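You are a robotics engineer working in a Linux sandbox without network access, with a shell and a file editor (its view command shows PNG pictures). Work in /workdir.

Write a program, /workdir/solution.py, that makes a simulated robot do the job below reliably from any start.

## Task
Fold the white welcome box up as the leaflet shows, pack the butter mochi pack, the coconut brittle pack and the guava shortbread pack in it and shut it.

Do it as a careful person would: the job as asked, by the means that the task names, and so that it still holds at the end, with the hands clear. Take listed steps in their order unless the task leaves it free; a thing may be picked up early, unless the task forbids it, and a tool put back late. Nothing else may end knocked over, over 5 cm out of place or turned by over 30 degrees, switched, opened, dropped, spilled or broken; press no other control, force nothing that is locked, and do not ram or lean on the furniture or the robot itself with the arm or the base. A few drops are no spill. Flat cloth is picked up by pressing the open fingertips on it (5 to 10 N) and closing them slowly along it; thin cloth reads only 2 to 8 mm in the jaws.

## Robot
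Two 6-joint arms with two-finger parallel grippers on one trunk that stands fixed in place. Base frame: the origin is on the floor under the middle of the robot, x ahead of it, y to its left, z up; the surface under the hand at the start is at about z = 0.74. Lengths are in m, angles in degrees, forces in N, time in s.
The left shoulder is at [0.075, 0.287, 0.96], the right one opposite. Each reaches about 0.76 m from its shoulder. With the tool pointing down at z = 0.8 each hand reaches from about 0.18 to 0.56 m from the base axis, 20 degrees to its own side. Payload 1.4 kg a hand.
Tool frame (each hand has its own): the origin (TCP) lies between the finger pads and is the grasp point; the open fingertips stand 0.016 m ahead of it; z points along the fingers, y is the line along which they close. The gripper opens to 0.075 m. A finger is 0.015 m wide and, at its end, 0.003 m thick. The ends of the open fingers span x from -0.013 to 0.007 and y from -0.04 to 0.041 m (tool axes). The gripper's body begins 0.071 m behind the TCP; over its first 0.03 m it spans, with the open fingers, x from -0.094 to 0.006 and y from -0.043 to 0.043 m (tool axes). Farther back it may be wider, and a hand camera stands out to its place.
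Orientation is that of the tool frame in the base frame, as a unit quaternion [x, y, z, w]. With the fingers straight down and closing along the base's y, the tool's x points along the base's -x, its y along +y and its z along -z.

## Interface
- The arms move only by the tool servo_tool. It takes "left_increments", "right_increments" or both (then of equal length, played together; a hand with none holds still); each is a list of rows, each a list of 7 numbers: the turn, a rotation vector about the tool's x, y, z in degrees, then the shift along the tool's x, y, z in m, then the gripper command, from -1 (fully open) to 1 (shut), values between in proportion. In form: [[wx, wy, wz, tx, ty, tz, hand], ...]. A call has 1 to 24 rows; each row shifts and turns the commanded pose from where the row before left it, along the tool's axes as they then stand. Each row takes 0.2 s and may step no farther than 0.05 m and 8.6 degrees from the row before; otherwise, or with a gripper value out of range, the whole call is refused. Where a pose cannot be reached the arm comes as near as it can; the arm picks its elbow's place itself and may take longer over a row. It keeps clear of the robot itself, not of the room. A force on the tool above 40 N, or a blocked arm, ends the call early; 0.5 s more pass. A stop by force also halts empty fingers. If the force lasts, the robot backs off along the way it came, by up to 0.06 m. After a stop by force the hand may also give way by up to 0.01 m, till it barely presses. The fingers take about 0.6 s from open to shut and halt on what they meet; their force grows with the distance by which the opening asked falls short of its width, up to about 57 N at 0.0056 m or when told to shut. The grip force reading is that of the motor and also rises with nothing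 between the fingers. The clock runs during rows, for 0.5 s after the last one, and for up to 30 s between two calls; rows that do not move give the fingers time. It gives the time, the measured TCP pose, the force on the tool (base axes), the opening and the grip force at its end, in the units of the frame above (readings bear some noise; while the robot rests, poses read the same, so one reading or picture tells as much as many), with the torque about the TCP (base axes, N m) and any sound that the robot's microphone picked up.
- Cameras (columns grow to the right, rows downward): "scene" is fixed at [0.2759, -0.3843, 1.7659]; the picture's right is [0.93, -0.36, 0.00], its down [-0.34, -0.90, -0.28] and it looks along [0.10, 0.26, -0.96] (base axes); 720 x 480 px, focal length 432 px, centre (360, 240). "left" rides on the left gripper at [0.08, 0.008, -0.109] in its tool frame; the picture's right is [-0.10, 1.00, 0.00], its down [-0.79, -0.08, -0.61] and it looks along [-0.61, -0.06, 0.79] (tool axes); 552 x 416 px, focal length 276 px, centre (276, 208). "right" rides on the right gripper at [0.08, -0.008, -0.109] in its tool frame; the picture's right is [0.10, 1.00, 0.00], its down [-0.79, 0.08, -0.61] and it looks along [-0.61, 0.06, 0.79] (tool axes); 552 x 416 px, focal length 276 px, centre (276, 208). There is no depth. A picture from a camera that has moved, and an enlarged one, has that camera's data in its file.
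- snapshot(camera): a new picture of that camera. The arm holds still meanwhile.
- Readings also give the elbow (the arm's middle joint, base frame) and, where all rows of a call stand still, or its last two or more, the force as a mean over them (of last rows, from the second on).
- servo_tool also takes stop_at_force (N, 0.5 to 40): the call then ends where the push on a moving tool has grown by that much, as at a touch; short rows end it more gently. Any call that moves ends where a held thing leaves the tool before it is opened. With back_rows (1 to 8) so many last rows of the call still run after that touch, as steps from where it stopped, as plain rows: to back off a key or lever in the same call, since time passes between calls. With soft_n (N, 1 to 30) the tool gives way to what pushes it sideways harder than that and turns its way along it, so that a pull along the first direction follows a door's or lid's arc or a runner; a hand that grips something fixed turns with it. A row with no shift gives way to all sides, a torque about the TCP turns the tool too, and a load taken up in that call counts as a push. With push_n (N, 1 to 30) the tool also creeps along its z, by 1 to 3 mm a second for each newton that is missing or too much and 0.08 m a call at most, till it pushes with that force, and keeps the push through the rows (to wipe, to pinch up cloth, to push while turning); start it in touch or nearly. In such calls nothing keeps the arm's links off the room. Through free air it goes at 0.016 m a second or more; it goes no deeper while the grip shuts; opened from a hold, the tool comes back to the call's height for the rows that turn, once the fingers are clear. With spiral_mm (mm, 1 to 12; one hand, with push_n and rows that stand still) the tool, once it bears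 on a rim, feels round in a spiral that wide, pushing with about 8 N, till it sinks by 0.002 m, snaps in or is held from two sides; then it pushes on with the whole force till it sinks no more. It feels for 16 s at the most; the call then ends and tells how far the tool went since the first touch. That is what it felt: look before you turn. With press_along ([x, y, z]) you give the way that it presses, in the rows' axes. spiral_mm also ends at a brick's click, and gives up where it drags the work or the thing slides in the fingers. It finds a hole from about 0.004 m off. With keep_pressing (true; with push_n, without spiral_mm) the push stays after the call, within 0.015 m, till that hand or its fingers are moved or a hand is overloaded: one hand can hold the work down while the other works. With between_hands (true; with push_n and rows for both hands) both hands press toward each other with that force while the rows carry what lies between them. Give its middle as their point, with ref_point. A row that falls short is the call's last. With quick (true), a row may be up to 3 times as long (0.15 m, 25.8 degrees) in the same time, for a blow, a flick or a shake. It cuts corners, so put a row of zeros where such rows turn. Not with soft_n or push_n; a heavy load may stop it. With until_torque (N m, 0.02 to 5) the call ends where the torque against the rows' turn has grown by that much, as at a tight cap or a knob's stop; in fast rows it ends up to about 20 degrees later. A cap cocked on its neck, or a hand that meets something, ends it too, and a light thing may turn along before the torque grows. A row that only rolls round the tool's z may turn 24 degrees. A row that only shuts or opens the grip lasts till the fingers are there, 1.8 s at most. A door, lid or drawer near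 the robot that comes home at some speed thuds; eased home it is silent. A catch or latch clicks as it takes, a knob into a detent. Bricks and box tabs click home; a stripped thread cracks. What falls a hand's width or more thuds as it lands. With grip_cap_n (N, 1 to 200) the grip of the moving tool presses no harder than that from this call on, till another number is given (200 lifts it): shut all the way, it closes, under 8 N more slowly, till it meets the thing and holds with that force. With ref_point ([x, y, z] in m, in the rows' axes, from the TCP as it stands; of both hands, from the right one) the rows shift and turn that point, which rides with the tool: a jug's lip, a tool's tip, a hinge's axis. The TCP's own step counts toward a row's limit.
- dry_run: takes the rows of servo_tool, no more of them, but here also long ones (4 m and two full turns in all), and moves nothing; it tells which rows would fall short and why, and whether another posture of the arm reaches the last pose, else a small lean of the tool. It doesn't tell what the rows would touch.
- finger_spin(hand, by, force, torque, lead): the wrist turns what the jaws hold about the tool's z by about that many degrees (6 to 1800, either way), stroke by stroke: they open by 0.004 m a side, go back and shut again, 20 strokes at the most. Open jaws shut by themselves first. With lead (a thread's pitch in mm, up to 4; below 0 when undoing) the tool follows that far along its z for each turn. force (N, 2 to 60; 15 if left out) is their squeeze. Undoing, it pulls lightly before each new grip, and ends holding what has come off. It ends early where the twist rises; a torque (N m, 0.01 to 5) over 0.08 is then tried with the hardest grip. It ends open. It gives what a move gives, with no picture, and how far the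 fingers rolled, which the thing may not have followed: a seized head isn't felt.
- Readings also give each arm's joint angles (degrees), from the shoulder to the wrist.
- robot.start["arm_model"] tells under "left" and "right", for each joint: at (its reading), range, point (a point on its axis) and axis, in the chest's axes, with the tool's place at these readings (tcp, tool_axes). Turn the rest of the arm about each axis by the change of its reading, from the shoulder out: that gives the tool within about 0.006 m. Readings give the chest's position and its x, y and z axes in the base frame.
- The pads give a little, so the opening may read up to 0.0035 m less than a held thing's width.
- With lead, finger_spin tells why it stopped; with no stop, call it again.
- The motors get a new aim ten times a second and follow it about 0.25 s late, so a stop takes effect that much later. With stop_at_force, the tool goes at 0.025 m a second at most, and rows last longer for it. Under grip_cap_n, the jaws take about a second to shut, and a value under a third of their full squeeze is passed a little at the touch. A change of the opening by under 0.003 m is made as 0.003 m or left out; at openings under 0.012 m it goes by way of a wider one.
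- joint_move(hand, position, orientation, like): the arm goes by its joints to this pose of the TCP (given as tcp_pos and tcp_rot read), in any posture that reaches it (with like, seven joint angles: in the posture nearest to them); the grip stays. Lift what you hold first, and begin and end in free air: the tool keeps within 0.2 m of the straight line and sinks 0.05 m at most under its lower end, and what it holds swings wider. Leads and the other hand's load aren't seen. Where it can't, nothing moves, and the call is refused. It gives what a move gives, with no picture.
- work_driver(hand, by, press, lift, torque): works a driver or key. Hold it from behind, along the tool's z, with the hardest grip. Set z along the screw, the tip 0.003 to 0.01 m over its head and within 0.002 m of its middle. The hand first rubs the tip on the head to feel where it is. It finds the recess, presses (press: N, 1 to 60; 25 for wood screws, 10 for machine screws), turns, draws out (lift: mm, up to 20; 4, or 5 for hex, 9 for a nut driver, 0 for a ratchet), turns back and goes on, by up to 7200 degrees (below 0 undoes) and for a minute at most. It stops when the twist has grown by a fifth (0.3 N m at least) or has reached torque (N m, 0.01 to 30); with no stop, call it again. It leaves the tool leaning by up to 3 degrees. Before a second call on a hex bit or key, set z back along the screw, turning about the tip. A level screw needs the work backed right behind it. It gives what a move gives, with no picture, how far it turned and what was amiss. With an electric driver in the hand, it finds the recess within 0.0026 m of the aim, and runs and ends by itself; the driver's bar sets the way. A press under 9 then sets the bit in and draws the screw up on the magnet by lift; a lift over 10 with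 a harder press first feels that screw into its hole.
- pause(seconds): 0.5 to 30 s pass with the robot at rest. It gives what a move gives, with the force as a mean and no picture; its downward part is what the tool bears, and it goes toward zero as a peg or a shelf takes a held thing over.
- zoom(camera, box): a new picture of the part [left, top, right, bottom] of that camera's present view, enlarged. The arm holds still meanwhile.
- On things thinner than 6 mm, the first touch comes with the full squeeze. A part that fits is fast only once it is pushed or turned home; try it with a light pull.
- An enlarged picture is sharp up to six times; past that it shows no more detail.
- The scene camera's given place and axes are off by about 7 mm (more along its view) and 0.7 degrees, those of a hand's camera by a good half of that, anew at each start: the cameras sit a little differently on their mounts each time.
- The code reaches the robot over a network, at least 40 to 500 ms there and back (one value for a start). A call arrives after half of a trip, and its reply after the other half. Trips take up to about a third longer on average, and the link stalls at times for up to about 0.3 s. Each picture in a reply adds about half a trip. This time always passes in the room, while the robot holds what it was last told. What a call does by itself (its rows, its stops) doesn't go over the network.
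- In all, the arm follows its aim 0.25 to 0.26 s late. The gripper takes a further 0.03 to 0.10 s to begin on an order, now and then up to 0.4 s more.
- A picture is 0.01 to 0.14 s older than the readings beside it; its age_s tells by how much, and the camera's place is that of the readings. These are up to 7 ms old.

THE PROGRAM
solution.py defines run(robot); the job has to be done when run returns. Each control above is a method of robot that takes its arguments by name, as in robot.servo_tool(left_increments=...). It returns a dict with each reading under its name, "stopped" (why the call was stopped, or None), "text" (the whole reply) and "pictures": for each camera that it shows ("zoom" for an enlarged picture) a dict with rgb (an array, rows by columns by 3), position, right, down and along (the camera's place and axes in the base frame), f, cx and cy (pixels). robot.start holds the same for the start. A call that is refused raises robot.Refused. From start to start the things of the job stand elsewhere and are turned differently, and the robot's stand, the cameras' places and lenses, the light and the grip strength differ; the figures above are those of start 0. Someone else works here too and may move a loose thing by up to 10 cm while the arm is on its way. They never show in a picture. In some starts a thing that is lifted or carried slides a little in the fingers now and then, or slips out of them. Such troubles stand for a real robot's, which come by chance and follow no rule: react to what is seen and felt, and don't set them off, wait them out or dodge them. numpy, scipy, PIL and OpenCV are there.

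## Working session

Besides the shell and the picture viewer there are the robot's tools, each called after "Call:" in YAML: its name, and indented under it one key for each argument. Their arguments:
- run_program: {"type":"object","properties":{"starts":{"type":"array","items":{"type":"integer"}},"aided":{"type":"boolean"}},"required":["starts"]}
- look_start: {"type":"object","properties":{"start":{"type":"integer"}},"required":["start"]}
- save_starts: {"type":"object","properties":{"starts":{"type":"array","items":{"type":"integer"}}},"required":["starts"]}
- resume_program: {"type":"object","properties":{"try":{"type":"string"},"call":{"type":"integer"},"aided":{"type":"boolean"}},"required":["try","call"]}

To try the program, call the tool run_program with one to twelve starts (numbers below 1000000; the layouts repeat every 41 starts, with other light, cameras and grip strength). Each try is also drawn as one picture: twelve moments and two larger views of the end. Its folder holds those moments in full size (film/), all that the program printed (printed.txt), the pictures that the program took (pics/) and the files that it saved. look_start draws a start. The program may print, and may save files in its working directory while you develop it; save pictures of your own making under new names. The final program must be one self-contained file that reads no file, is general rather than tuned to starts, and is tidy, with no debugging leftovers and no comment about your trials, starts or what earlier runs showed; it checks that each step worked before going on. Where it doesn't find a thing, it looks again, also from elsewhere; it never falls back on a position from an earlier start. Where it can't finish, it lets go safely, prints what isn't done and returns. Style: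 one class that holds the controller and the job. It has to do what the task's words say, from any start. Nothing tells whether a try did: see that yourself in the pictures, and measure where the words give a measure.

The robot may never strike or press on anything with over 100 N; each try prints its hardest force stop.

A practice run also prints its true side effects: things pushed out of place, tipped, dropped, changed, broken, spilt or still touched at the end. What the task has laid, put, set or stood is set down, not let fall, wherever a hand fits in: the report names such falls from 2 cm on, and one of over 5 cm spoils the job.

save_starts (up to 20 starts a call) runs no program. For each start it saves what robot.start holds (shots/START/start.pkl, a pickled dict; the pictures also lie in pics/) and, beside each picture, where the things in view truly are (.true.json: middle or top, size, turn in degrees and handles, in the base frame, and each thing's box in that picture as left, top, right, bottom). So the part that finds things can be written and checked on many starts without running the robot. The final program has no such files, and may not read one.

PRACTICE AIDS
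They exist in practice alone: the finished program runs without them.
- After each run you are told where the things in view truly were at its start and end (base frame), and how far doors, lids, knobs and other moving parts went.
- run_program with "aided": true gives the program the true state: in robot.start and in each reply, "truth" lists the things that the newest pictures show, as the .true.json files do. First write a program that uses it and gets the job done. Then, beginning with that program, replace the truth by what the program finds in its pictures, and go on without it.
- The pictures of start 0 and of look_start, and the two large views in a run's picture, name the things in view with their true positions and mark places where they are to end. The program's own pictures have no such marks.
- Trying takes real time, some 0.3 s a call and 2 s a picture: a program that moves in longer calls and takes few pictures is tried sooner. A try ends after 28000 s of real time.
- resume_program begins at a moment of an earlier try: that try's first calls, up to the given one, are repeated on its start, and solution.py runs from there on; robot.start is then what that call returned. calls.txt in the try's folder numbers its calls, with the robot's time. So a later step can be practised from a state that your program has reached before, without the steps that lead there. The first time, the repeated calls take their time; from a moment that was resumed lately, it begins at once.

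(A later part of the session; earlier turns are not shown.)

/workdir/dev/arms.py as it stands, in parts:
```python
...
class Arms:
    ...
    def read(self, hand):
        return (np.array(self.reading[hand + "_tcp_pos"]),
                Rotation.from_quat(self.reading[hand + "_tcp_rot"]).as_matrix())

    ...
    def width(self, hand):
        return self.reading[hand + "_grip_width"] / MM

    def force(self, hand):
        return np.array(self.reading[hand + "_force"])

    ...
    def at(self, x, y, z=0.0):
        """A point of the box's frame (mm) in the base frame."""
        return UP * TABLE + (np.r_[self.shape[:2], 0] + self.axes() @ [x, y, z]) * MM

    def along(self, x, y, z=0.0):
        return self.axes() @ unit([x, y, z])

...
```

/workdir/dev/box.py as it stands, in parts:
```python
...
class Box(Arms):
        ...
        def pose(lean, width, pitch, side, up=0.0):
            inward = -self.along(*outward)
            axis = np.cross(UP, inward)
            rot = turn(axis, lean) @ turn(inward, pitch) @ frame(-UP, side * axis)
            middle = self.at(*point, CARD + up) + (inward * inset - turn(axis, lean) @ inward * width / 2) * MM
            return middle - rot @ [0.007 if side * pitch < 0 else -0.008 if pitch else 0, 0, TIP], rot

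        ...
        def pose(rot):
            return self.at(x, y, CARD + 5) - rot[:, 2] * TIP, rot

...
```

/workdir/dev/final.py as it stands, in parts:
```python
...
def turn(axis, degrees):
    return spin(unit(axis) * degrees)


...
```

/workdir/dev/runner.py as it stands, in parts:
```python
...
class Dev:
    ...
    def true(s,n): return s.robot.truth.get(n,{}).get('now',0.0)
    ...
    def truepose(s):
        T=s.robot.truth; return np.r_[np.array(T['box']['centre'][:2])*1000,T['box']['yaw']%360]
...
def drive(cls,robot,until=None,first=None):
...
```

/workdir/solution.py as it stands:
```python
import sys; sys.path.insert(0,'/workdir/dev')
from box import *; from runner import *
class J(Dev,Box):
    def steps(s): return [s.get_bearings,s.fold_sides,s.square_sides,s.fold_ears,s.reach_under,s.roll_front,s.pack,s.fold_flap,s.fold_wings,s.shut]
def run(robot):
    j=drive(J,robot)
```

```bash
cd /workdir/runs; for s in 36 77; do echo "#### $s"; head -12 112_start$s/log.txt | cut -c1-420; done; for d in 112_* 110_*; do echo -n "$d: "; grep -o 'Lr[0-9]*([-0-9,]*)' $d/log.txt | sed 's/.*(//;s/)//' | python -c "
import sys,numpy as np
a=np.array([[float(x) for x in l.split(',')] for l in sys.stdin]); print(len(a),np.median(a,0),end=' ') if len(a) else print(end='')"; grep -o 'Ll[0-9]*([-0-9,]*)' $d/log.txt | sed 's/.*(//;s/)//' | python -c "
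import sys,numpy as np
a=np.array([[float(x) for x in l.split(',')] for l in sys.stdin]); print(np.median(a,0)) if len(a) else print()"; done
```

```text
#### 36
   blank [ 391.7 -139.9  198.7] 0.781755228618193; 0.94 0.93 0.94 0.91 0.91 0.94 0.95 0.95 0.90 0.92  >>25 left : row 9 (row 9: the arm would meet the robot's body; short by 0.011 m and 6.0 degrees)
0.87 0.94 0.85 0.52 0.86 0.91    blank [ 391.9 -139.7  198.7] 0.7488854188493778; 
== get_bearings [43] t140 [0.381, -0.139] -161.0  
 Pg(287,73,23)e(-19,-4,0) Pc(503,112,64)e(-21,-7,-1) Pb(292,159,173)e(-18,-3,-1)   row -0.15604925766388425;  Lr89(-22,-7,-1);   T3,1,2,2,2,3,4,7,10; 0:0/w75/F12<67,-9,-11>  Lr88(-22,-6,-1); Lr89(-23,-8,-1);   T3,3,3,6,10;    right side (0, -1) ease 4.5 up 4.8; -3:0/w70/F27 -3:0/w70/F26 -3:0/w60/F25 -3:0/w52/F24<-2,-1,0> -3:1/w50/F26 -3:1/w50/F25 99:0/w39/F14<12,0,-2>  Lr84(-22,-10,-1); Lr88(-20,-9,-1); M rs=0-2;
 Lr88(-23,-7,-1);   T2,2,2,2,3,1,2,4,4,6,9;  >>111 stopped in row 10 (right hand): the force on the tool passed its limit at 40 N 
0:0/w75/F17<-6,-2,0>  Lr87(-24,-6,-1); Lr89(-24,-8,-1);   T2,2,4,5,10;    right side (0, -1) ease 4.5 up 9.7; -4:0/w70/F26 -4:0/w70/F26 -4:0/w62/F24 -4:0/w51/F25<-3,0,0> -4:1/w48/F25 -4:2/w48/F26 99:4/w36/F13<6,0,0> <-5,-2,0> Lr86(-20,-10,-1); Lr88(-20,-10,-1); M rs=4-2;
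 Lr89(-23,-9,-1);   T2,3,1,3,6,12;    right side (0, -1) ease 4.5 up 9.0; -2:4/w70/F23 -2:4/w70/F23 -2:4/w62/F23<-3,0,0> -2:5/w58/F24 -2:6/w58/F26 99:14/w44/F13<3,0,0> <-4,-2,0> Lr86(-21,-9,-1); Lr88(-21,-8,-1); M rs=14-2;
 Lr89(-24,-8,-1);   T2,2,1,6,5,12;    right side (0, -1) ease 4.5 up 8.4; 0:14/w75/F20 0:14/w75/F25 0:14/w66/F24 0:16/w62/F24<-2,0,0> 0:16/w62/F26 99:48/w46/F17<9,1,0> <-4,-2,0> Lr85(-21,-10,-1); Lr88(-20,-9,-1); M rs=25-3;
 Lr89(-23,-9,-1);   T3,2,2,5,8,12;    right side (0, -1) ease 4.5 up 8.4; 0:25/w75/F22 0:25/w75/F24 0:25/w66/F24 0:26/w60/F24 0:27/w60/F25 99:60/w41/F16<10,0,-1> <-5,-1,1> Lr85(-23,-10,-1); Lr87(-20,-9,-1); M rs=32+0;
 Lr88(-23,-10,-1);   T3,3,2,3,6,8,11;    right side (0, -1) ease 4.5 up 7.8; 0:32/w75/F22 0:32/w75/F24 0:32/w66/F24 0:32/w60/F24<-2,0,0> 0:34/w60/F25 99:78/w37/F15<7,0,0> <-5,-2,0> Lr84(-22,-10,-1); Lr86(-21,-9,-1); M rs=42+2;
 Lr87(-23,-9,-1);   T3,2,1,5,6,9,13;    right side (0, -1) ease 4.5 up 8.9; 0:42/w75/F21 0:42/w75/F24 0:42/w66/F24 0:44/w58/F22<-2,0,0> 0:57/w49/F26 0:69/w39/F26 0:81/w30/F25 0:89/w24/F25 0:90/w24/F25 99:122/w19/F17 <-5,-2,1> Lr79(-22,-10,-2); Lr86(-21,-9,-1); M rs=70+2;
 Lr86(-24,-9,-1);<-26,10,-6> Lr84(-21,-9,-2); M rs=70+2; Lr86(-18,-6,-2);   T1,1,-0,-0,1,2,2,3,5,7,5,8,8;    left side (0, 1) ease 4.2 up 8.4; -3:0/w71/F25 -3:0/w71/F24 -3:0/w62/F25<3,1,-1> -3:1/w61/F25  >>322 stopped in row 9 (right hand): the held thing left the tool
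#### 77
   blank [ 381.7 -124.8  199.1] 0.8579071973129788; 0.90 0.89 0.89 0.84 0.87 0.92 0.92 0.94 0.92 0.94  >>25 left : row 10 (row 10: the arm would meet the robot's body; short by 0.005 m and 5.0 degrees)
0.90 0.95 0.90 0.62 0.91 0.94    blank [ 382.  -125.4  199.1] 0.8572764271265876; 
== get_bearings [43] t132 [0.381, -0.139] -161.0  
 Pg(287,73,22)e(-19,-4,-1) Pc(503,111,64)e(-21,-8,-1) Pb(292,159,173)e(-18,-3,-1)   row -0.15648588477786096;  Lr86(-23,-7,-1);   T2,1,2,0,2,5,7,9; 0:0/w75/F19<56,-7,-8>  Lr84(-22,-7,-1); Lr84(-24,-9,-1);   T1,2,4,8;    right side (0, -1) ease 4.5 up 6.1; -3:0/w70/F26 -3:0/w70/F27 -3:0/w61/F24 -3:0/w53/F26<-3,0,0> -3:1/w51/F26 -3:1/w51/F25 99:0/w40/F14<8,1,-1>  Lr80(-21,-11,-1); Lr81(-20,-10,-1); M rs=0-2;
 Lr84(-23,-10,-1);   T5,4,8,14;    right side (0, -1) ease 4.5 up 9.9; -4:0/w70/F23 -4:0/w70/F26 -4:0/w60/F22 -4:0/w50/F20 -4:1/w45/F22 -4:1/w44/F24 99:0/w34/F14<13,2,-3> <-3,-1,0> Lr79(-20,-11,-1); Lr82(-19,-10,-1); M rs=0-2;
 Lr85(-23,-11,-1);   T2,2,1,5,7,9;    right side (0, -1) ease 4.5 up 4.3; -2:0/w70/F28 -2:0/w70/F26 -2:0/w61/F26<-2,0,1> -2:0/w55/F26 -2:1/w55/F27 99:2/w41/F12<3,0,-1>  Lr80(-21,-11,-2); Lr82(-20,-10,-2); M rs=2-2;
 Lr85(-23,-10,-2);   T4,9,14;    right side (0, -1) ease 4.5 up 10.7; -5:2/w70/F25 -5:2/w70/F24 -5:2/w60/F25 -5:2/w50/F22<-2,0,1> -5:0/w43/F24<-2,-1,0> -5:1/w43/F24 99:1/w31/F13<23,-5,-6> <-3,1,1> Lr81(-21,-12,-1); Lr82(-19,-10,-1); M rs=2-2;
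 Lr89(-22,-8,-1);   T2,2,2,2,1,2,1,3,5,7,8,10;  >>188 stopped in row 8 (right hand): the force on the tool passed its limit at 40 N 
0:2/w75/F17<-6,-1,0>  Lr78(-24,-8,-1); Lr81(-23,-9,-2);   T2,1,2,3,2,3,3,4,6,8,8,9;  >>210 stopped in row 3 (right hand): the force on the tool passed its limit at 45 N 
0:2/w75/F16  Lr80(-24,-7,-1); Lr88(-22,-8,-1);   T2,1,3,1,2,1,2,5,7,7,7,10;  >>232 stopped in row 3 (right hand): the force on the tool passed its limit at 47 N 
0:2/w75/F16  Lr80(-25,-8,-1); Lr84(-24,-9,-1);   T3,2,5,8,11;    right side (0, -1) ease 4.5 up 9.9; -3:2/w70/F25 -3:2/w70/F24 -3:2/w61/F24<-2,0,0> -3:2/w53/F25 -3:3/w53/F27 99:6/w40/F12 <-2,-2,1> Lr81(-21,-11,-2); Lr83(-20,-10,-2); M rs=6-2;
 Lr88(-22,-7,-1);   T2,1,3,2,1,1,2,4,6,8,8;  >>279 stopped in row 3 (right hand): the force on the tool passed its limit at 44 N 
112_start32: 104 [ -7. -13.  -2.] [ -8.  -10.5  -2. ]
112_start35: 1 [-1.  8.  1.] 
112_start36: 156 [-22.  -9.  -1.] [-22.   -7.5  -1. ]
112_start39: 43 [-2. -3. -1.] [-0.5 -3.  -1. ]
112_start64: 93 [ 5. 11.  2.] [ 6.5 11.   2. ]
112_start69: 91 [-10.  -4.  -1.] [-11.   -3.5  -1. ]
112_start72: 101 [-12. -18.  -3.] [-14. -15.  -3.]
112_start73: 119 [ -6. -11.  -2.] [ -6.5 -10.5  -2. ]
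112_start76: 5 [-52. -17.   2.] 
112_start77: 201 [-22.  -9.  -1.] [-22.5  -8.   -1. ]
112_start79: 83 [-5.  4.  1.] [-5.   3.   0.5]
112_start80: 90 [ 1. -2.  0.] [ 3. -1.  0.]
110_start20: 89 [ -1. -11.  -1.] [ -2. -10.  -1.]
110_start21: 96 [-4. -1.  0.] [-4.  0. -1.]
110_start22: 97 [-20.  -7.  -1.] [-21.  -9.  -1.]
110_start23: 105 [ 4. 10.  1.] [ 5. 10.  1.]
110_start24: 86 [-8.  2.  1.] [-8.  3.  1.]
110_start25: 100 [-10.  -3.  -1.] [-11.  -3.  -1.]
110_start26: 84 [4. 5. 1.] [5. 6. 1.]
110_start27: 100 [-21. -11.  -2.] [-21.5  -8.   -2. ]
110_start28: 111 [-10.  -4.  -1.] [-11.  -3.  -1.]
110_start29: 81 [-1.  2.  0.] [-1.  2.  1.]
110_start30: 95 [10. 13.  3.] [11.  13.5  2. ]
110_start48: 81 [ -7. -10.  -1.] [-8. -9. -2.]
```

```bash
cd /workdir/dev; cat t_flat.py; cat t_flat2.py; cat t_cal4.py; cat dbg.py; ls ../runs/112_start36 | head -20; ls ../ckpt | wc -l
```

```text
import re,sys,glob,numpy as np
rows=[]
for d in sorted(sum((glob.glob('/workdir/runs/%s_start*'%r) for r in sys.argv[1:]),[])):
    try: t=open(d+'/log.txt').read()
    except: continue
    pos=None
    for m in re.finditer(r'\[(0\.\d+), (-?0\.\d+)\] (-?[\d.]+)|<(-?\d+),(-?\d+),(-?\d+)>|(right side|left side|lid flap|left lid wing|right lid wing) \((-?\d+), (-?\d+)\) ease (\S+) up (\S+);(?=(.*?) M \w+=(-?\d+))',t,flags=re.S):
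        if m[1]: pos=np.array([float(m[1])*1e3,float(m[2])*1e3,float(m[3])])
        elif m[4]: pos=pos+[int(m[4]),int(m[5]),(int(m[6])+180)%360-180] if pos is not None else None
        elif pos is not None:
            body=m[12]; st=re.findall(r'(-?\d+):(-?\d+)/w(\d+)/F(-?\d+)',body)
            if not st: continue
            pt={'right side':(86,0),'left side':(-86,0),'lid flap':(0,312),'left lid wing':(-82,225),'right lid wing':(82,225)}[m[7]]
            a=np.radians(pos[2]); p=pos[:2]+np.array([[np.cos(a),-np.sin(a)],[np.sin(a),np.cos(a)]])@pt
            rows.append(dict(run=d.split('/')[-1],name=''.join(w[0] for w in m[7].split()),side=int(m[9]),up=float(m[11]),r=np.hypot(p[0]-75,p[1]+287),p=p,a0=int(st[0][1]),F0=int(st[0][3]),flat=int(st[0][0])<0 or int(st[0][2])<73,w=int(st[-2][2]),a=int(st[-1][1]),F=int(st[-1][3]),rest=int(m[13]),stop=bool(re.search('stopped.*force',body)),text=body))
if __name__=='__main__':
  for n in ('rs','ls','lf','llw','rlw'):
    R=[r for r in rows if r['name']==n]
    for lo,hi in ((0,230),(230,260),(260,290),(290,320),(320,380),(380,700)):
      for side in (1,-1):
        S=[r for r in R if lo<=r['r']<hi and r['side']==side]; Fl=[r for r in S if r['flat']]
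        if S: print(n,lo,hi,'side',side,'n',len(S),'stops',sum(r['stop'] for r in S),'flat',len(Fl),'held',sum(r['a']>25 for r in Fl),'gain>6',sum(r['rest']-r['a0']>6 for r in Fl),'F0<18',sum(r['F0']<18 for r in S),'up %.1f'%np.mean([r['up'] for r in S]))
import sys; sys.argv=['',*sys.argv[1:]]
from t_flat import *
import re
for run in sorted({r['run'] for r in rows}):
    t=open('/workdir/runs/%s/log.txt'%run).read(); m=re.search(r'\[(0\.\d+), (-?0\.\d+)\] (-?[\d.]+)',t)
    o=run[:3]+'/'+run[9:]+' x%s '%m[1][2:]
    for n in ('rs','rlw'):
        R=[r for r in rows if r['run']==run and r['name']==n]
        if R: o+=' | %s (%d,%d) up %.0f F0 %s'%(n,*R[0]['p'],np.mean([r['up'] for r in R]),','.join(str(r['F0']) for r in R[:4]))+' flat:'+','.join('w%d>%d/%d'%(r['w'],r['a'],r['F']) for r in R if r['flat'])[:45]
    print(o)
import sys; sys.path.insert(0,'/workdir/dev')
from dbg import *
from arms import *
import arms, eyes
np.set_printoptions(precision=2)
class R: pass
S=pickle.load(open('/workdir/dev/sights.pkl','rb')); P0=eyes.RIM_PLACE.copy()
for n in (5,6,2):
  D=pickle.load(open(f'/workdir/runs/076_start{n}/views.pkl','rb')); sights0,tips,true=S[n]
  V=[]
  for seen,shape,_ in sights0:
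    hand=seen['hand']; d=[d for d in D['data'][2:] if d['cam']==hand and np.allclose(np.radians(np.array(d['reading'][hand+'_joint angles'])[JOINTS]),seen['q'])][0]
    V.append(({**make_view(d['pic'],True),**seen},shape))
  for bias,bl in ((0,0),(0.35,0),(0.6,0),(0.45,1)):
    eyes.RIM_PLACE[:]=P0+bias*eyes.RIM_OUT
    r=R(); r.start=shot(n)[0]; j=Arms(r); j.shape[:3]=true; sights=[]
    for v,shape in V:
        if bl: v={**v,'light':v['light']*0.2}
        shape,(seen,),I=refine([v],shape,np.full(17,.001),(4,3,3))
        sights.append((seen,shape,np.linalg.inv(np.linalg.cholesky(np.linalg.inv(I[-6:,-6:])+np.diag([.5]*3+[.1]*3)**2))))
    j.adjust(sights,tips); j.adjust(sights,tips); f=j.fitted.fun[47:].reshape(-1,6)
    print(n,bias,bl,j.shape[:3]-true,'rms',np.sqrt((f**2).mean(0)),'tips',j.fitted.fun[39:47],'L',j.flaws['left'][12:],'R',j.flaws['right'][12:])
from eyes import *
import pickle,json,time
np.set_printoptions(precision=1,suppress=True,linewidth=200)
def show(view,shape,text=''):
    im=np.clip(view['rgb']-6,0,255)[...,::-1].astype('u1').copy(); rim=rims(view,shape)
    for p,s in zip(rim['at'],matches(view,rim,4)[1]): cv2.circle(im,tuple((p*8).astype(int).tolist()),7,(0,150,0) if s>0.5 else (0,0,255),-1,cv2.LINE_AA,3)
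    cv2.putText(im,text,(4,im.shape[0]-8),0,0.55,(0,255,255),1); return im
def sheet(ims,cols,out='/workdir/pics/t.png',W=None):
    W=W or 1500//cols; H=W*3//4; o=[]
    for k,i in enumerate(ims):
        s=min(W/i.shape[1],H/i.shape[0]); i=cv2.resize(i,None,fx=s,fy=s,interpolation=cv2.INTER_AREA if s<1 else cv2.INTER_CUBIC)
        c=np.zeros((H,W,3),np.uint8); c[:i.shape[0],:i.shape[1]]=i[:H,:W]; o.append(c)
    while len(o)%cols: o.append(np.zeros_like(o[0]))
    cv2.imwrite(out,np.vstack([np.hstack(o[i:i+cols]) for i in range(0,len(o),cols)]))
def shot(n):
    st=pickle.load(open(f'/workdir/shots/{n}/start.pkl','rb')); T={}
    for c in ('scene','left','right'):
        for t in json.load(open(f'/workdir/shots/{n}/pics/000_{c}.true.json'))['things']: T[t['name'].replace('white welcome box','').strip() or 'box']=t
    return st,T
def loadpic(f):
    p=json.load(open(f[:-4]+'.json')); p['rgb']=cv2.imread(f)[...,::-1]; return p
def loadlook(f):
    d=pickle.load(open(f,'rb'))
    if 'view' in d: d['views']=[{**d['view'],'raw':d['rgb']}]
    d['views']=[{**make_view(dict(rgb=v['raw'],right=v['rot'][:,0],down=v['rot'][:,1],along=v['rot'][:,2],position=v['eye']*MM,f=v['f'],cx=0,cy=0),'hand' in v),**v} for v in d['views']]
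    d['view']=d['views'][0]; return d
calls.txt
film
film.png
log.txt
look0048.pkl
look0065.pkl
look0067.pkl
look0089.pkl
look0092.pkl
look0094.pkl
look0113.pkl
look0115.pkl
look0137.pkl
look0140.pkl
look0142.pkl
look0164.pkl
look0167.pkl
look0169.pkl
look0191.pkl
look0194.pkl
1029
```

```bash
cd /workdir/dev; cat sheet.py; ls ../runs/112_start36/pics | wc -l; ls ../runs/112_start36/pics | sed -n '200,215p'; sed -n '1170,1215p' ../runs/112_start36/calls.txt | cut -c1-160; cat t_tips.py
```

```text
import sys,glob,os; from dbg import *
run,first,last,cols=sys.argv[1],int(sys.argv[2]),int(sys.argv[3]),int(sys.argv[4])
fs=sorted((f for f in glob.glob('/workdir/runs/%s/pics/*.png'%run) if first<=int(os.path.basename(f).split('_')[0])<=last),key=lambda f:int(os.path.basename(f).split('_')[0]))
ims=[]
for f in fs:
    im=cv2.imread(f); im=im[:330] if im.shape[0]==416 else im; cv2.putText(im,os.path.basename(f)[:-4],(4,24),0,0.8,(0,255,255),2); ims.append(im)
W=1500//cols; H=W*330//552; o=[cv2.resize(i,(W,H),interpolation=cv2.INTER_AREA) for i in ims]
while len(o)%cols: o.append(np.zeros_like(o[0]))
cv2.imwrite('/workdir/pics/t.png',np.vstack([np.hstack(o[i:i+cols]) for i in range(0,len(o),cols)])); print(len(fs))
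620
1418_right.png
1419_scene.json
1419_scene.png
1421_right.json
1421_right.png
142_right.json
142_right.png
1443_right.json
1443_right.png
1444_scene.json
1444_scene.png
1446_right.json
1446_right.png
1447_scene.json
1447_scene.png
1449_right.json
1170 1878.1 s servo_tool
1171 1880.1 s servo_tool
1172 1883.0 s servo_tool
1173 1883.2 s snapshot
1174 1883.6 s snapshot
1175 1886.9 s servo_tool
1176 1887.1 s snapshot
1177 1887.5 s snapshot
1178 1892.1 s servo_tool
1179 1892.3 s snapshot
1180 1894.4 s servo_tool
1181 1895.5 s servo_tool
1182 1896.7 s servo_tool
1183 1897.8 s servo_tool
1184 1898.9 s servo_tool
1185 1901.0 s servo_tool
1186 1904.0 s servo_tool
1187 1905.1 s servo_tool
1188 1906.1 s servo_tool
1189 1907.0 s servo_tool
1190 1908.3 s servo_tool
1191 1910.3 s servo_tool
1192 1913.5 s servo_tool
1193 1913.7 s snapshot
1194 1914.1 s snapshot
1195 1918.5 s servo_tool
1196 1918.8 s snapshot
1197 1920.9 s servo_tool
1198 1922.0 s servo_tool
1199 1923.1 s servo_tool
1200 1924.3 s servo_tool
1201 1925.4 s servo_tool
1202 1926.3 s servo_tool
1203 1927.2 s servo_tool
1204 1928.2 s servo_tool
1205 1929.1 s servo_tool
1206 1930.7 s servo_tool
1207 1931.6 s servo_tool
1208 1932.8 s servo_tool
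1209 1933.9 s servo_tool
1210 1935.1 s servo_tool
1211 1941.0 s servo_tool
1212 1943.5 s servo_tool
1213 1948.3 s pause
1214 1951.0 s servo_tool
1215 1953.0 s servo_tool
import sys; sys.path.insert(0,'/workdir/dev')
from fit import *
np.set_printoptions(precision=1,suppress=True,linewidth=200)
def finger_tip(grey, near):
    x, y = np.round(near).astype(int)
    patch = cv2.resize(grey[y - 20:y + 26, x - 22:x + 23], None, fx=4, fy=4, interpolation=cv2.INTER_CUBIC)
    dark, light = np.percentile(patch[-16:], 10), np.median(patch[:80])
    _, label = cv2.connectedComponents((patch < (dark + light) / 2).astype(np.uint8))
    rows, columns = np.nonzero(label == np.bincount(label[-1], label[-1] > 0).argmax())
    top = rows < rows.min() + 14
    return np.array([x - 22 + (columns[top].mean() - 1.5) / 4, y - 20 + (rows.min() - 2) / 4]), light/dark, rows.min()
out=[]
for n in range(20):
    st=pickle.load(open(f'/workdir/shots/{n}/start.pkl','rb'))
    for h in HANDS:
        c={k:np.array(v) for k,v in st['pictures'][h].items()}; p=np.array(st[h+'_tcp_pos']); rot=Rotation.from_quat(st[h+'_tcp_rot']).as_matrix()
        g=c['rgb'].astype('f4').mean(2); r=[]
        for s in (-1,1):
            u=project(c,p+rot@[0.004,s*0.039,0.016]); t,q,m=finger_tip(g,u); r+=[*(t-u),q if m>4 else 0]
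        if min(r[2],r[5])>1.8: out.append((h=='left',r[0],r[1],r[3],r[4],*(rot.T@(c['position']-p)/MM),c['f']))
out=np.array(out); print(len(out))
for h in (0,1):
    o=out[out[:,0]==h]; print(len(o),o.mean(0),o.std(0))
print(np.c_[out[:,1]+out[:,3],out[:,2]+out[:,4],2*(out[:,3]-out[:,1]),2*(out[:,4]-out[:,2])].T/2)
```

```bash
cd /workdir/dev; python t_flat.py 107 108 109 110 112; python t_flat2.py 109 110 112 | cut -c1-220; cat exp_wing.py
```

```text
rs 230 260 side -1 n 21 stops 0 flat 8 held 0 gain>6 5 F0<18 2 up 2.2
rs 260 290 side 1 n 7 stops 0 flat 3 held 0 gain>6 3 F0<18 1 up 1.5
rs 260 290 side -1 n 32 stops 0 flat 16 held 1 gain>6 7 F0<18 4 up 1.8
rs 290 320 side 1 n 5 stops 0 flat 0 held 0 gain>6 0 F0<18 0 up 0.9
rs 290 320 side -1 n 59 stops 2 flat 22 held 0 gain>6 10 F0<18 1 up 2.4
rs 320 380 side 1 n 2 stops 0 flat 0 held 0 gain>6 0 F0<18 1 up 3.0
rs 320 380 side -1 n 49 stops 1 flat 19 held 5 gain>6 8 F0<18 0 up 3.2
ls 380 700 side 1 n 100 stops 3 flat 34 held 0 gain>6 32 F0<18 0 up 2.6
ls 380 700 side -1 n 4 stops 1 flat 2 held 0 gain>6 2 F0<18 0 up 3.7
lf 320 380 side 1 n 63 stops 0 flat 30 held 26 gain>6 30 F0<18 0 up 2.6
lf 380 700 side 1 n 4 stops 0 flat 2 held 2 gain>6 2 F0<18 0 up 2.4
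llw 320 380 side 1 n 7 stops 4 flat 1 held 1 gain>6 1 F0<18 1 up 4.4
llw 320 380 side -1 n 2 stops 1 flat 0 held 0 gain>6 0 F0<18 1 up 5.8
llw 380 700 side 1 n 45 stops 10 flat 9 held 3 gain>6 7 F0<18 0 up 4.7
llw 380 700 side -1 n 64 stops 7 flat 31 held 11 gain>6 26 F0<18 0 up 4.0
rlw 230 260 side 1 n 4 stops 0 flat 0 held 0 gain>6 0 F0<18 3 up 7.8
rlw 230 260 side -1 n 18 stops 0 flat 3 held 1 gain>6 1 F0<18 18 up 5.7
rlw 260 290 side 1 n 49 stops 0 flat 23 held 9 gain>6 16 F0<18 30 up 4.4
rlw 260 290 side -1 n 35 stops 0 flat 12 held 5 gain>6 6 F0<18 28 up 4.9
rlw 290 320 side 1 n 51 stops 0 flat 14 held 0 gain>6 5 F0<18 14 up 4.4
rlw 290 320 side -1 n 16 stops 0 flat 13 held 0 gain>6 1 F0<18 14 up 6.6
rlw 320 380 side 1 n 11 stops 0 flat 9 held 0 gain>6 1 F0<18 0 up 7.2
rlw 320 380 side -1 n 3 stops 0 flat 0 held 0 gain>6 0 F0<18 1 up 2.6
110/20 x484  | rs (362,-151) up 1 F0 20,23,23,20 flat:w55>12/17 | rlw (357,-299) up 3 F0 23,23,22,20 flat:w51>18/14
110/21 x527  | rs (378,-156) up 2 F0 21,24,23,23 flat:w58>16/18 | rlw (353,-301) up 7 F0 10,12,13,8 flat:w51>14/30
110/22 x369  | rs (289,-146) up 5 F0 24,27,28,24 flat:w62>11/13 | rlw (371,-297) up 11 F0 12,14,15,17 flat:w47>0/20,w49>6/20,w51>41/18
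110/23 x451  | rs (369,-149) up 1 F0 24,26,23,24 flat:w59>4/27,w65>4/27,w65>4/28,w65>4/29,w61>37/23 | rlw (340,-311) up 5 F0 4,10,11,9 flat:w46>39/32
110/24 x502  | rs (368,-204) up 1 F0 22,18,21,18 flat:w60>2/21,w60>17/17 | rlw (361,-315) up 3 F0 21,22,23,24 flat:w55>17/15
110/25 x407  | rs (322,-140) up 4 F0 24,27,25,23 flat:w59>1/18,w64>1/18,w64>1/19,w62>2/17,w60>15/16 | rlw (363,-302) up 2 F0 23,19,20,22 flat:w46>1/15,w44>3/14,w51>15/13
110/26 x384  | rs (298,-201) up 0 F0 23,20,21,23 flat:w56>15/19 | rlw (347,-307) up 2 F0 16,21,22,20 flat:w45>36/20
110/27 x449  | rs (373,-247) up 1 F0 24,23,29,23 flat:w60>5/10,w57>6/11,w61>11/12 | rlw (374,-389) up 10 F0 12,16,14,15 flat:w50>18/22
110/28 x386  | rs (300,-230) up 3 F0 24,13,14,25 flat:w55>3/14,w52>4/15,w58>16/14 | rlw (366,-337) up 7 F0 9,9,7,11 flat:w50>0/25,w0>0/16,w0>0/24,w50>0/28,w49>0/26,w4
110/29 x514  | rs (361,-134) up 1 F0 20,22,24,21 flat:w59>35/19 | rlw (351,-304) up 0 F0 16,20,20,20 flat:w51>38/19
110/30 x392  | rs (306,-210) up 2 F0 21,22,21,21 flat:w54>9/30 | rlw (338,-314) up 2 F0 15,19,19 flat:w44>40/30
110/48 x433  | rs (353,-215) up 2 F0 17,25,24,22 flat:w57>15/16 | rlw (363,-297) up 2 F0 17,22,24,22 flat:w50>15/14
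112/32 x372  | rs (355,-213) up -2 F0 21,20,20,21 flat:w50>0/14,w45>0/14,w56>9/17 | rlw (368,-335) up 2 F0 19,14,17,23 flat:w45>1/13,w41>2/14,w50>18/15
112/36 x381  | rs (362,-159) up 8 F0 27,26,23,20 flat:w50>0/14,w48>4/13,w58>14/13 | rlw (370,-294) up 4 F0 13,13,14,14 flat:w45>1/20,w44>0/17,w44>2/19,w44>2/18,w44>12/16
112/39 x416  | rs (371,-216) up -1 F0 23,26,25,25 flat:w52>3/18,w48>3/16,w57>15/17
112/64 x451  | rs (388,-150) up 2 F0 20,24,23,24 flat:w55>15/21 | rlw (363,-314) up 7 F0 9,13,11,14 flat:w50>39/31
112/69 x386  | rs (367,-227) up 3 F0 18,21,20,19 flat:w53>5/14,w48>5/15,w59>41/16 | rlw (373,-331) up 3 F0 20,16,20,18 flat:w46>9/14
112/72 x469  | rs (409,-238) up 3 F0 23,22,23,24 flat:w53>0/14,w49>0/14,w58>8/13,w45>32/15 | rlw (407,-351) up 3 F0 18,24,23,19 flat:w49>9/13
112/73 x372  | rs (335,-222) up 2 F0 24,18,24,17 flat:w50>3/17,w46>2/17,w56>14/15 | rlw (355,-328) up 8 F0 10,12,11,14 flat:w47>6/25
112/77 x381  | rs (352,-162) up 8 F0 26,23,28,25 flat:w51>0/14,w44>0/14,w55>2/12,w43>1/13,w53>6/12, | rlw (374,-299) up 9 F0 15,18,12,13 flat:w44>0/18,w44>0/19,w45>0/22,w42>0/15,w44>1/22,
112/79 x428  | rs (381,-164) up 3 F0 19,20,18,17 flat:w55>15/17 | rlw (362,-306) up -0 F0 17,22,22,21 flat:w51>13/16
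112/80 x416  | rs (364,-213) up 0 F0 23,27,25,23 flat:w54>11/18 | rlw (350,-350) up 3 F0 8,10,14,15 flat:w50>40/28
import sys; sys.path.insert(0,'/workdir/dev')
from box import *; from runner import *
class W(Dev,Box):
    def tips(s,name):
        hand='right'; v=s.view(hand); _,point,outward,depth=CREASES[name]
        shape,seen,_=refine({**v,'spread':[0.3,0.3,3,1,1,0.2]},s.shape,np.r_[10,10,4,[.01]*14],(14,10,8,6,4),panels=~carried([name]))
        shape,seen,_=refine({**seen,'spread':[8,8,8,3,3,3]},shape,FLAT*1e-4,panels=~carried([name]))
        g,t=agreement(seen,shape,~carried([name]))
        eye,axes=s.mounts[hand]; fl=s.flaws[hand]; rot=seen['rot']@(spin(fl[15:])@axes).T; p=seen['eye']-rot@(eye+fl[12:15]); out=[]
        for (pp,rr),sh in (((p,rot),shape),((s.pose(hand)[0]/MM,s.pose(hand)[1]),s.shape)):
            R=turn(UP,sh[2]); ts=[(pp+rr@[0,k*s.width(hand)/2,16]-[*sh[:2],740])@R-[*point,0] for k in (-1,1)]
            ts=sorted((t[:2]@outward,t[2]) for t in ts); out.append('p%.0f d%.1f'%(-ts[0][0],ts[0][1]-ts[1][1]))
        print('{%s}'%(out[0] if g>0.7*t else '?'),end=' ')
    def trace(s,name,miss,hand='right'):
        super().trace(name,miss,hand)
        s.k+=1
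        if s.probe and name and s.k in (2,4,6): s.tips(name)
    probe=False; k=0
    def place(s): s.row=s.shape[1]*MM
    def wing(s):
        for name,x,dy in (('right side',min(0.45,s.shape[0]*MM),0),('left side',0.40,0),('lid flap',0.41,1),('left lid wing',0.41,1),('right lid wing',0.44,1)):
            if dy: s.row=np.clip(-0.08,s.y0+0.05,s.y0+0.12)
            else: s.y0=s.row
            s.slide(np.array([x,s.row]),18); s.probe=True; s.k=0; s.pinch(name,164,3,-0.5); s.probe=False
    def steps(s): return [s.find_blank,s.calibrate,s.place,s.wing]
```

```bash
cd /workdir/dev; cat > exp_near.py <<'E'
import sys; sys.path.insert(0,'/workdir/dev')
from box import *; from runner import *
class W(Dev,Box):
    probing=None
    def pinch(s,name,*a):
        s.name=name; s.ref=None; print('\n##',name,a[2],s.shape[:3],end=' '); super().pinch(name,*a)
    def touch(s,hand):
        if getattr(s,'name',None): s.probing=True; s.line('air'); s.probing=None
        super().touch(hand)
        if getattr(s,'name',None): s.probing=True; s.line('touch')
    def slide(s,*a): s.name=None; s.probing=None; super().slide(*a)
    def lift(s,*a): s.probing=None; super().lift(*a)
    def trace(s,*a): pass
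    def line(s,tag=''):
        hand='right'; _,point,outward,depth=CREASES[s.name]; inward=-s.along(*outward); t=s.truepose()
        now=t[:2]+turn(UP,t[2])[:2,:2]@point
        if s.ref is None: s.ref=now
        moved=(now-s.ref)@inward[:2]; o=s.at(*point,0)
        p,rot=s.pose(hand); ts=sorted((((p+rot@[0,k*s.width(hand)/2*MM,TIP]-o)@inward/MM-moved,(p+rot@[0,k*s.width(hand)/2*MM,TIP]-o)[2]/MM) for k in (-1,1)))
        lean=lambda r:np.degrees(np.arctan2(-r[:,2]@inward,-r[2,2])); c=s.command[hand]; F=s.force(hand)
        print('\n %5s a%3.0f w%4.1f in(%5.1f %4.1f) out(%5.1f %4.1f) lean %5.1f cmd %+4.1f lag(%4.1f %4.1f) F(%3.0f %3.0f) g%2.0f box%+3.0f'%(tag,s.true(s.name),s.width(hand),*ts[1],ts[0][0]+depth,ts[0][1],lean(rot),lean(c[1])-lean(rot),(c[0]+c[1][:,2]*TIP-p-rot[:,2]*TIP)@inward/MM,(c[0]+c[1][:,2]*TIP-p-rot[:,2]*TIP)[2]/MM,F@inward,F[2],s.reading['right_grip_force'],moved),end='')
    def move(s,hand,way,**k):
        if s.probing and len(way)==8:
            for w in way:
                ok=super().move(hand,[w],**k); s.line('lean')
                if not ok: return ok
            return ok
        ok=super().move(hand,way,**k)
        if s.probing: s.line()
        return ok
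    def wing(s):
        y0=s.shape[1]*MM
        for name,x,dy in (('right side',min(s.inboard,0.46),0),('right lid wing',max(0.445,min(s.inboard-0.01,0.46)),1),('left lid wing',0.41,1)):
            s.row=np.clip(-0.08,y0+0.05,y0+0.12) if dy else y0
            if dy: s.row=min(s.row,y0+0.03)
            s.slide(np.array([x,s.row]),13)
            for bias in (-0.8,0.2) if name[0]=='r' else (-0.8,):
                s.pinch(name,164,3,bias)
    def steps(s): return [s.get_bearings,s.wing]
def run(robot): drive(W,robot)
E
cp exp_near.py ../solution.py; python -c "import ast;ast.parse(open('exp_near.py').read())"
```

```text
(no output)
```

Call:
run_program:
  starts: [36,32,20]
  aided: true

```text
start 36: the program ran to its end; ended at 523 s after 324 calls; force stops 3, the hardest at 44 N; side effects: none; picture: runs/113_start36/film.png
truly, at the start (base frame, m): white welcome box middle [0.381, -0.139, 0.741], turned -161.0 degrees; butter mochi pack middle [0.311, 0.163, 0.751], turned 85.0 degrees; white welcome box inside top [0.382, -0.141, 0.743], turned -161.0 degrees; coconut brittle pack middle [0.525, 0.12, 0.749], turned 156.0 degrees; guava shortbread pack middle [0.307, 0.078, 0.75], turned 114.0 degrees; white welcome box right front ear middle [0.238, -0.064, 0.741], turned to -0.0 degrees (shut 90.0, open 0.0); white welcome box inner wall middle [0.326, 0.022, 0.741], turned to 0.0 degrees (shut 90.0, open 0.0); white welcome box right side middle [0.277, -0.175, 0.741], turned to 0.0 degrees (shut 90.0, open 0.0); white welcome box wall top middle [0.335, -0.004, 0.741], turned to -0.0 degrees (shut 90.0, open 0.0); white welcome box front wall middle [0.344, -0.029, 0.741], turned to -0.0 degrees (shut 90.0, open 0.0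); white welcome box left front ear middle [0.447, 0.008, 0.741], turned to -0.0 degrees (shut 90.0, open 0.0); white welcome box right back ear middle [0.314, -0.284, 0.741], turned to 0.0 degrees (shut 90.0, open 0.0); white welcome box back wall middle [0.419, -0.248, 0.741], turned to -0.0 degrees (shut 90.0, open 0.0); white welcome box left side middle [0.486, -0.103, 0.741], turned to 0.0 degrees (shut 90.0, open 0.0); white welcome box left back ear middle [0.523, -0.212, 0.741], turned to 0.0 degrees (shut 90.0, open 0.0); white welcome box leaflet middle [0.704, 0.026, 0.873], turned -90.0 degrees
truly, at the end (base frame, m): white welcome box middle [0.452, -0.119, 0.741], turned -176.0 degrees; butter mochi pack middle [0.311, 0.163, 0.751], turned 85.0 degrees; white welcome box inside top [0.452, -0.12, 0.743], turned -176.0 degrees; coconut brittle pack middle [0.532, 0.138, 0.749], turned 161.0 degrees; guava shortbread pack middle [0.307, 0.078, 0.75], turned 114.0 degrees; white welcome box lid middle [0.469, -0.344, 0.741], turned to -0.0 degrees (shut 90.0, open 0.0); white welcome box right lid wing middle [0.369, -0.355, 0.744], turned to 7.7 degrees (shut 90.0, open 0.0); white welcome box lid flap middle [0.477, -0.45, 0.742], turned to 0.1 degrees (shut 90.0, open 0.0); white welcome box left lid wing middle [0.568, -0.34, 0.75], turned to 25.6 degrees (shut 90.0, open 0.0); white welcome box back wall middle [0.461, -0.234, 0.741], turned to -0.0 degrees (shut 90.0, open 0.0); white welcome box right back ear middle [0.351, -0.242, 0.745], turned to 0.1 degrees (shut 90.0, open 0.0); white welcome box left back ear middle [0.571, -0.225, 0.742], turned to 0.0 degrees (shut 90.0, open 0.0); red syrup bottle middle [0.51, -0.615, 0.803], turned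 -94.0 degrees; bamboo torch leaflet middle [0.72, -0.395, 0.873], turned 89.0 degrees; white welcome box right side middle [0.342, -0.127, 0.745], turned to 7.3 degrees (shut 90.0, open 0.0); white welcome box left side middle [0.562, -0.11, 0.742], turned to 0.0 degrees (shut 90.0, open 0.0)
truly, parts that move: white welcome box right front ear turns from 90 (shut) to 0 (open) degrees: -0 at the start, -0 to -0 on the way, 0 at the end; white welcome box inner wall turns from 90 (shut) to 0 (open) degrees: 0 at the start, 0 to 0.1 on the way, 0.1 at the end; white welcome box right side turns from 90 (shut) to 0 (open) degrees: 0 at the start, 0 to 22.3 on the way, 7.3 at the end; white welcome box wall top turns from 90 (shut) to 0 (open) degrees: -0 at the start, -0 to 0.1 on the way, 0.1 at the end; white welcome box front wall turns from 90 (shut) to 0 (open) degrees: -0 at the start, -0 to 0.2 on the way, 0.1 at the end; white welcome box left front ear turns from 90 (shut) to 0 (open) degrees: -0 at the start, -0 to 0.1 on the way, 0 at the end; white welcome box right back ear turns from 90 (shut) to 0 (open) degrees: 0 at the start, 0 to 0.1 on the way, 0.1 at the end; white welcome box back wall turns from 90 (shut) to 0 (open) degrees: -0 at the start, -0.1 to 0.1 on the way, -0 at the end
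get_bearings@43 wing@324
 [324] t522 [0.452, -0.119] -176.0  llw=26 rlw=8 rs=7

start 32: the program ran to its end; ended at 444 s after 291 calls; force stops 0; side effects: none; picture: runs/113_start32/film.png
truly, at the start (base frame, m): white welcome box middle [0.372, -0.23, 0.741], turned 171.0 degrees; butter mochi pack middle [0.335, 0.074, 0.751], turned 158.0 degrees; white welcome box inside top [0.372, -0.232, 0.743], turned 171.0 degrees; coconut brittle pack middle [0.538, 0.105, 0.749], turned -13.0 degrees; guava shortbread pack middle [0.438, 0.084, 0.75], turned -178.0 degrees; white welcome box right side middle [0.263, -0.213, 0.741], turned to 0.0 degrees (shut 90.0, open 0.0); white welcome box right front ear middle [0.281, -0.097, 0.741], turned to -0.0 degrees (shut 90.0, open 0.0); white welcome box front wall middle [0.39, -0.116, 0.741], turned to -0.0 degrees (shut 90.0, open 0.0); white welcome box wall top middle [0.395, -0.089, 0.741], turned to -0.0 degrees (shut 90.0, open 0.0); white welcome box inner wall middle [0.399, -0.062, 0.741], turned to 0.0 degrees (shut 90.0, open 0.0); white welcome box right back ear middle [0.245, -0.327, 0.741], turned to 0.0 degrees (shut 90.0, open 0.0); white welcome box back wall middle [0.354, -0.345, 0.741], turned to -0.0 degrees (shut 90.0, open 0.0); white welcome box left side middle [0.482, -0.248, 0.741], turned to 0.0 degrees (shut 90.0, open 0.0); white welcome box left front ear middle [0.5, -0.131, 0.741], turned to -0.0 degrees (shut 90.0, open 0.0); white welcome box left back ear middle [0.463, -0.361, 0.741], turned to 0.0 degrees (shut 90.0, open 0.0); white welcome box right lid wing middle [0.237, -0.441, 0.741], turned to 0.0 degrees (shut 90.0, open 0.0)
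truly, at the end (base frame, m): white welcome box middle [0.413, -0.197, 0.742], turned 179.0 degrees; butter mochi pack middle [0.335, 0.074, 0.751], turned 158.0 degrees; white welcome box inside top [0.413, -0.198, 0.743], turned 179.0 degrees; coconut brittle pack middle [0.538, 0.105, 0.749], turned -13.0 degrees; guava shortbread pack middle [0.438, 0.084, 0.75], turned -178.0 degrees; white welcome box lid middle [0.408, -0.423, 0.741], turned to 0.0 degrees (shut 90.0, open 0.0); white welcome box right lid wing middle [0.307, -0.424, 0.743], turned to 5.6 degrees (shut 90.0, open 0.0); white welcome box lid flap middle [0.406, -0.529, 0.742], turned to 0.1 degrees (shut 90.0, open 0.0); white welcome box left lid wing middle [0.508, -0.429, 0.744], turned to 7.4 degrees (shut 90.0, open 0.0); white welcome box back wall middle [0.411, -0.312, 0.742], turned to -0.0 degrees (shut 90.0, open 0.0); white welcome box right back ear middle [0.3, -0.309, 0.745], turned to 0.0 degrees (shut 90.0, open 0.0); white welcome box left back ear middle [0.521, -0.315, 0.742], turned to 0.0 degrees (shut 90.0, open 0.0); red syrup bottle middle [0.51, -0.665, 0.803], turned -94.0 degrees; white welcome box right side middle [0.303, -0.194, 0.745], turned to 7.2 degrees (shut 90.0, open 0.0); white welcome box left side middle [0.524, -0.199, 0.742], turned to 0.0 degrees (shut 90.0, open 0.0); bamboo torch leaflet middle [0.706, -0.446, 0.873], turned 90.0 degrees
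truly, parts that move: white welcome box right side turns from 90 (shut) to 0 (open) degrees: 0 at the start, 0 to 22.2 on the way, 7.2 at the end; white welcome box right front ear turns from 90 (shut) to 0 (open) degrees: -0 at the start, -0 to -0 on the way, 0 at the end; white welcome box front wall turns from 90 (shut) to 0 (open) degrees: -0 at the start, -0 to 0.1 on the way, 0.1 at the end; white welcome box wall top turns from 90 (shut) to 0 (open) degrees: -0 at the start, -0 to -0 on the way, -0 at the end; white welcome box inner wall turns from 90 (shut) to 0 (open) degrees: 0 at the start, 0 to 0 on the way, -0 at the end; white welcome box right back ear turns from 90 (shut) to 0 (open) degrees: 0 at the start, 0 to 0.1 on the way, 0 at the end; white welcome box back wall turns from 90 (shut) to 0 (open) degrees: -0 at the start, -0.1 to -0 on the way, -0 at the end; white welcome box left side turns from 90 (shut) to 0 (open) degrees: 0 at the start, 0 to 0 on the way, 0 at the end
get_bearings@48 wing@291
 [291] t444 [0.413, -0.197] 179.0  llw=7 rlw=6 rs=7

start 20: the program ran to its end; ended at 463 s after 283 calls; force stops 0; side effects: none; picture: runs/113_start20/film.png
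truly, at the start (base frame, m): white welcome box middle [0.484, -0.152, 0.741], turned 175.0 degrees; butter mochi pack middle [0.387, 0.193, 0.751], turned -122.0 degrees; white welcome box inside top [0.484, -0.154, 0.743], turned 175.0 degrees; coconut brittle pack middle [0.597, 0.21, 0.749], turned -13.0 degrees; guava shortbread pack middle [0.512, 0.181, 0.75], turned -169.0 degrees; white welcome box right side middle [0.374, -0.142, 0.741], turned to 0.0 degrees (shut 90.0, open 0.0); white welcome box right front ear middle [0.385, -0.025, 0.741], turned to -0.0 degrees (shut 90.0, open 0.0); white welcome box right back ear middle [0.363, -0.256, 0.741], turned to 0.0 degrees (shut 90.0, open 0.0); white welcome box inner wall middle [0.5, 0.017, 0.741], turned to 0.0 degrees (shut 90.0, open 0.0); white welcome box front wall middle [0.495, -0.037, 0.741], turned to -0.0 degrees (shut 90.0, open 0.0); white welcome box back wall middle [0.473, -0.267, 0.741], turned to -0.0 degrees (shut 90.0, open 0.0); white welcome box wall top middle [0.498, -0.01, 0.741], turned to -0.0 degrees (shut 90.0, open 0.0); white welcome box right lid wing middle [0.362, -0.371, 0.741], turned to 0.0 degrees (shut 90.0, open 0.0); white welcome box left side middle [0.594, -0.163, 0.741], turned to 0.0 degrees (shut 90.0, open 0.0); white welcome box lid middle [0.463, -0.377, 0.741], turned to 0.0 degrees (shut 90.0, open 0.0); white welcome box left front ear middle [0.605, -0.046, 0.741], turned to -0.0 degrees (shut 90.0, open 0.0)
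truly, at the end (base frame, m): white welcome box middle [0.403, -0.126, 0.742], turned -177.0 degrees; butter mochi pack middle [0.387, 0.193, 0.751], turned -122.0 degrees; white welcome box inside top [0.403, -0.128, 0.743], turned -177.0 degrees; coconut brittle pack middle [0.597, 0.21, 0.749], turned -13.0 degrees; guava shortbread pack middle [0.512, 0.181, 0.75], turned -169.0 degrees; white welcome box right lid wing middle [0.316, -0.36, 0.75], turned to 26.2 degrees (shut 90.0, open 0.0); white welcome box lid middle [0.415, -0.352, 0.741], turned to 0.0 degrees (shut 90.0, open 0.0); white welcome box lid flap middle [0.42, -0.458, 0.742], turned to 0.1 degrees (shut 90.0, open 0.0); white welcome box left lid wing middle [0.515, -0.35, 0.747], turned to 15.8 degrees (shut 90.0, open 0.0); white welcome box right back ear middle [0.3, -0.247, 0.75], turned to 0.0 degrees (shut 90.0, open 0.0); white welcome box back wall middle [0.409, -0.242, 0.742], turned to -0.0 degrees (shut 90.0, open 0.0); white welcome box left back ear middle [0.519, -0.235, 0.742], turned to 0.0 degrees (shut 90.0, open 0.0); red syrup bottle middle [0.56, -0.565, 0.803], turned -94.0 degrees; white welcome box right side middle [0.294, -0.132, 0.75], turned to 21.1 degrees (shut 90.0, open 0.0); white welcome box left side middle [0.513, -0.12, 0.742], turned to 0.1 degrees (shut 90.0, open 0.0); blue syrup bottle middle [0.56, -0.647, 0.803], turned -87.0 degrees
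truly, parts that move: white welcome box right side turns from 90 (shut) to 0 (open) degrees: 0 at the start, 0 to 44.5 on the way, 21.1 at the end; white welcome box right front ear turns from 90 (shut) to 0 (open) degrees: -0 at the start, -0 to -0 on the way, 0 at the end; white welcome box right back ear turns from 90 (shut) to 0 (open) degrees: 0 at the start, 0 to 0 on the way, 0 at the end; white welcome box inner wall turns from 90 (shut) to 0 (open) degrees: 0 at the start, 0 to 0 on the way, -0 at the end; white welcome box front wall turns from 90 (shut) to 0 (open) degrees: -0 at the start, -0 to 0.1 on the way, 0.1 at the end; white welcome box back wall turns from 90 (shut) to 0 (open) degrees: -0 at the start, -0.1 to 0.1 on the way, -0 at the end; white welcome box wall top turns from 90 (shut) to 0 (open) degrees: -0 at the start, -0 to -0 on the way, -0 at the end; white welcome box right lid wing turns from 90 (shut) to 0 (open) degrees: 0 at the start, 0 to 51 on the way, 26.2 at the end
get_bearings@41 wing@283
 [283] t463 [0.403, -0.126] -177.0  llw=16 rlw=26 rs=21
```

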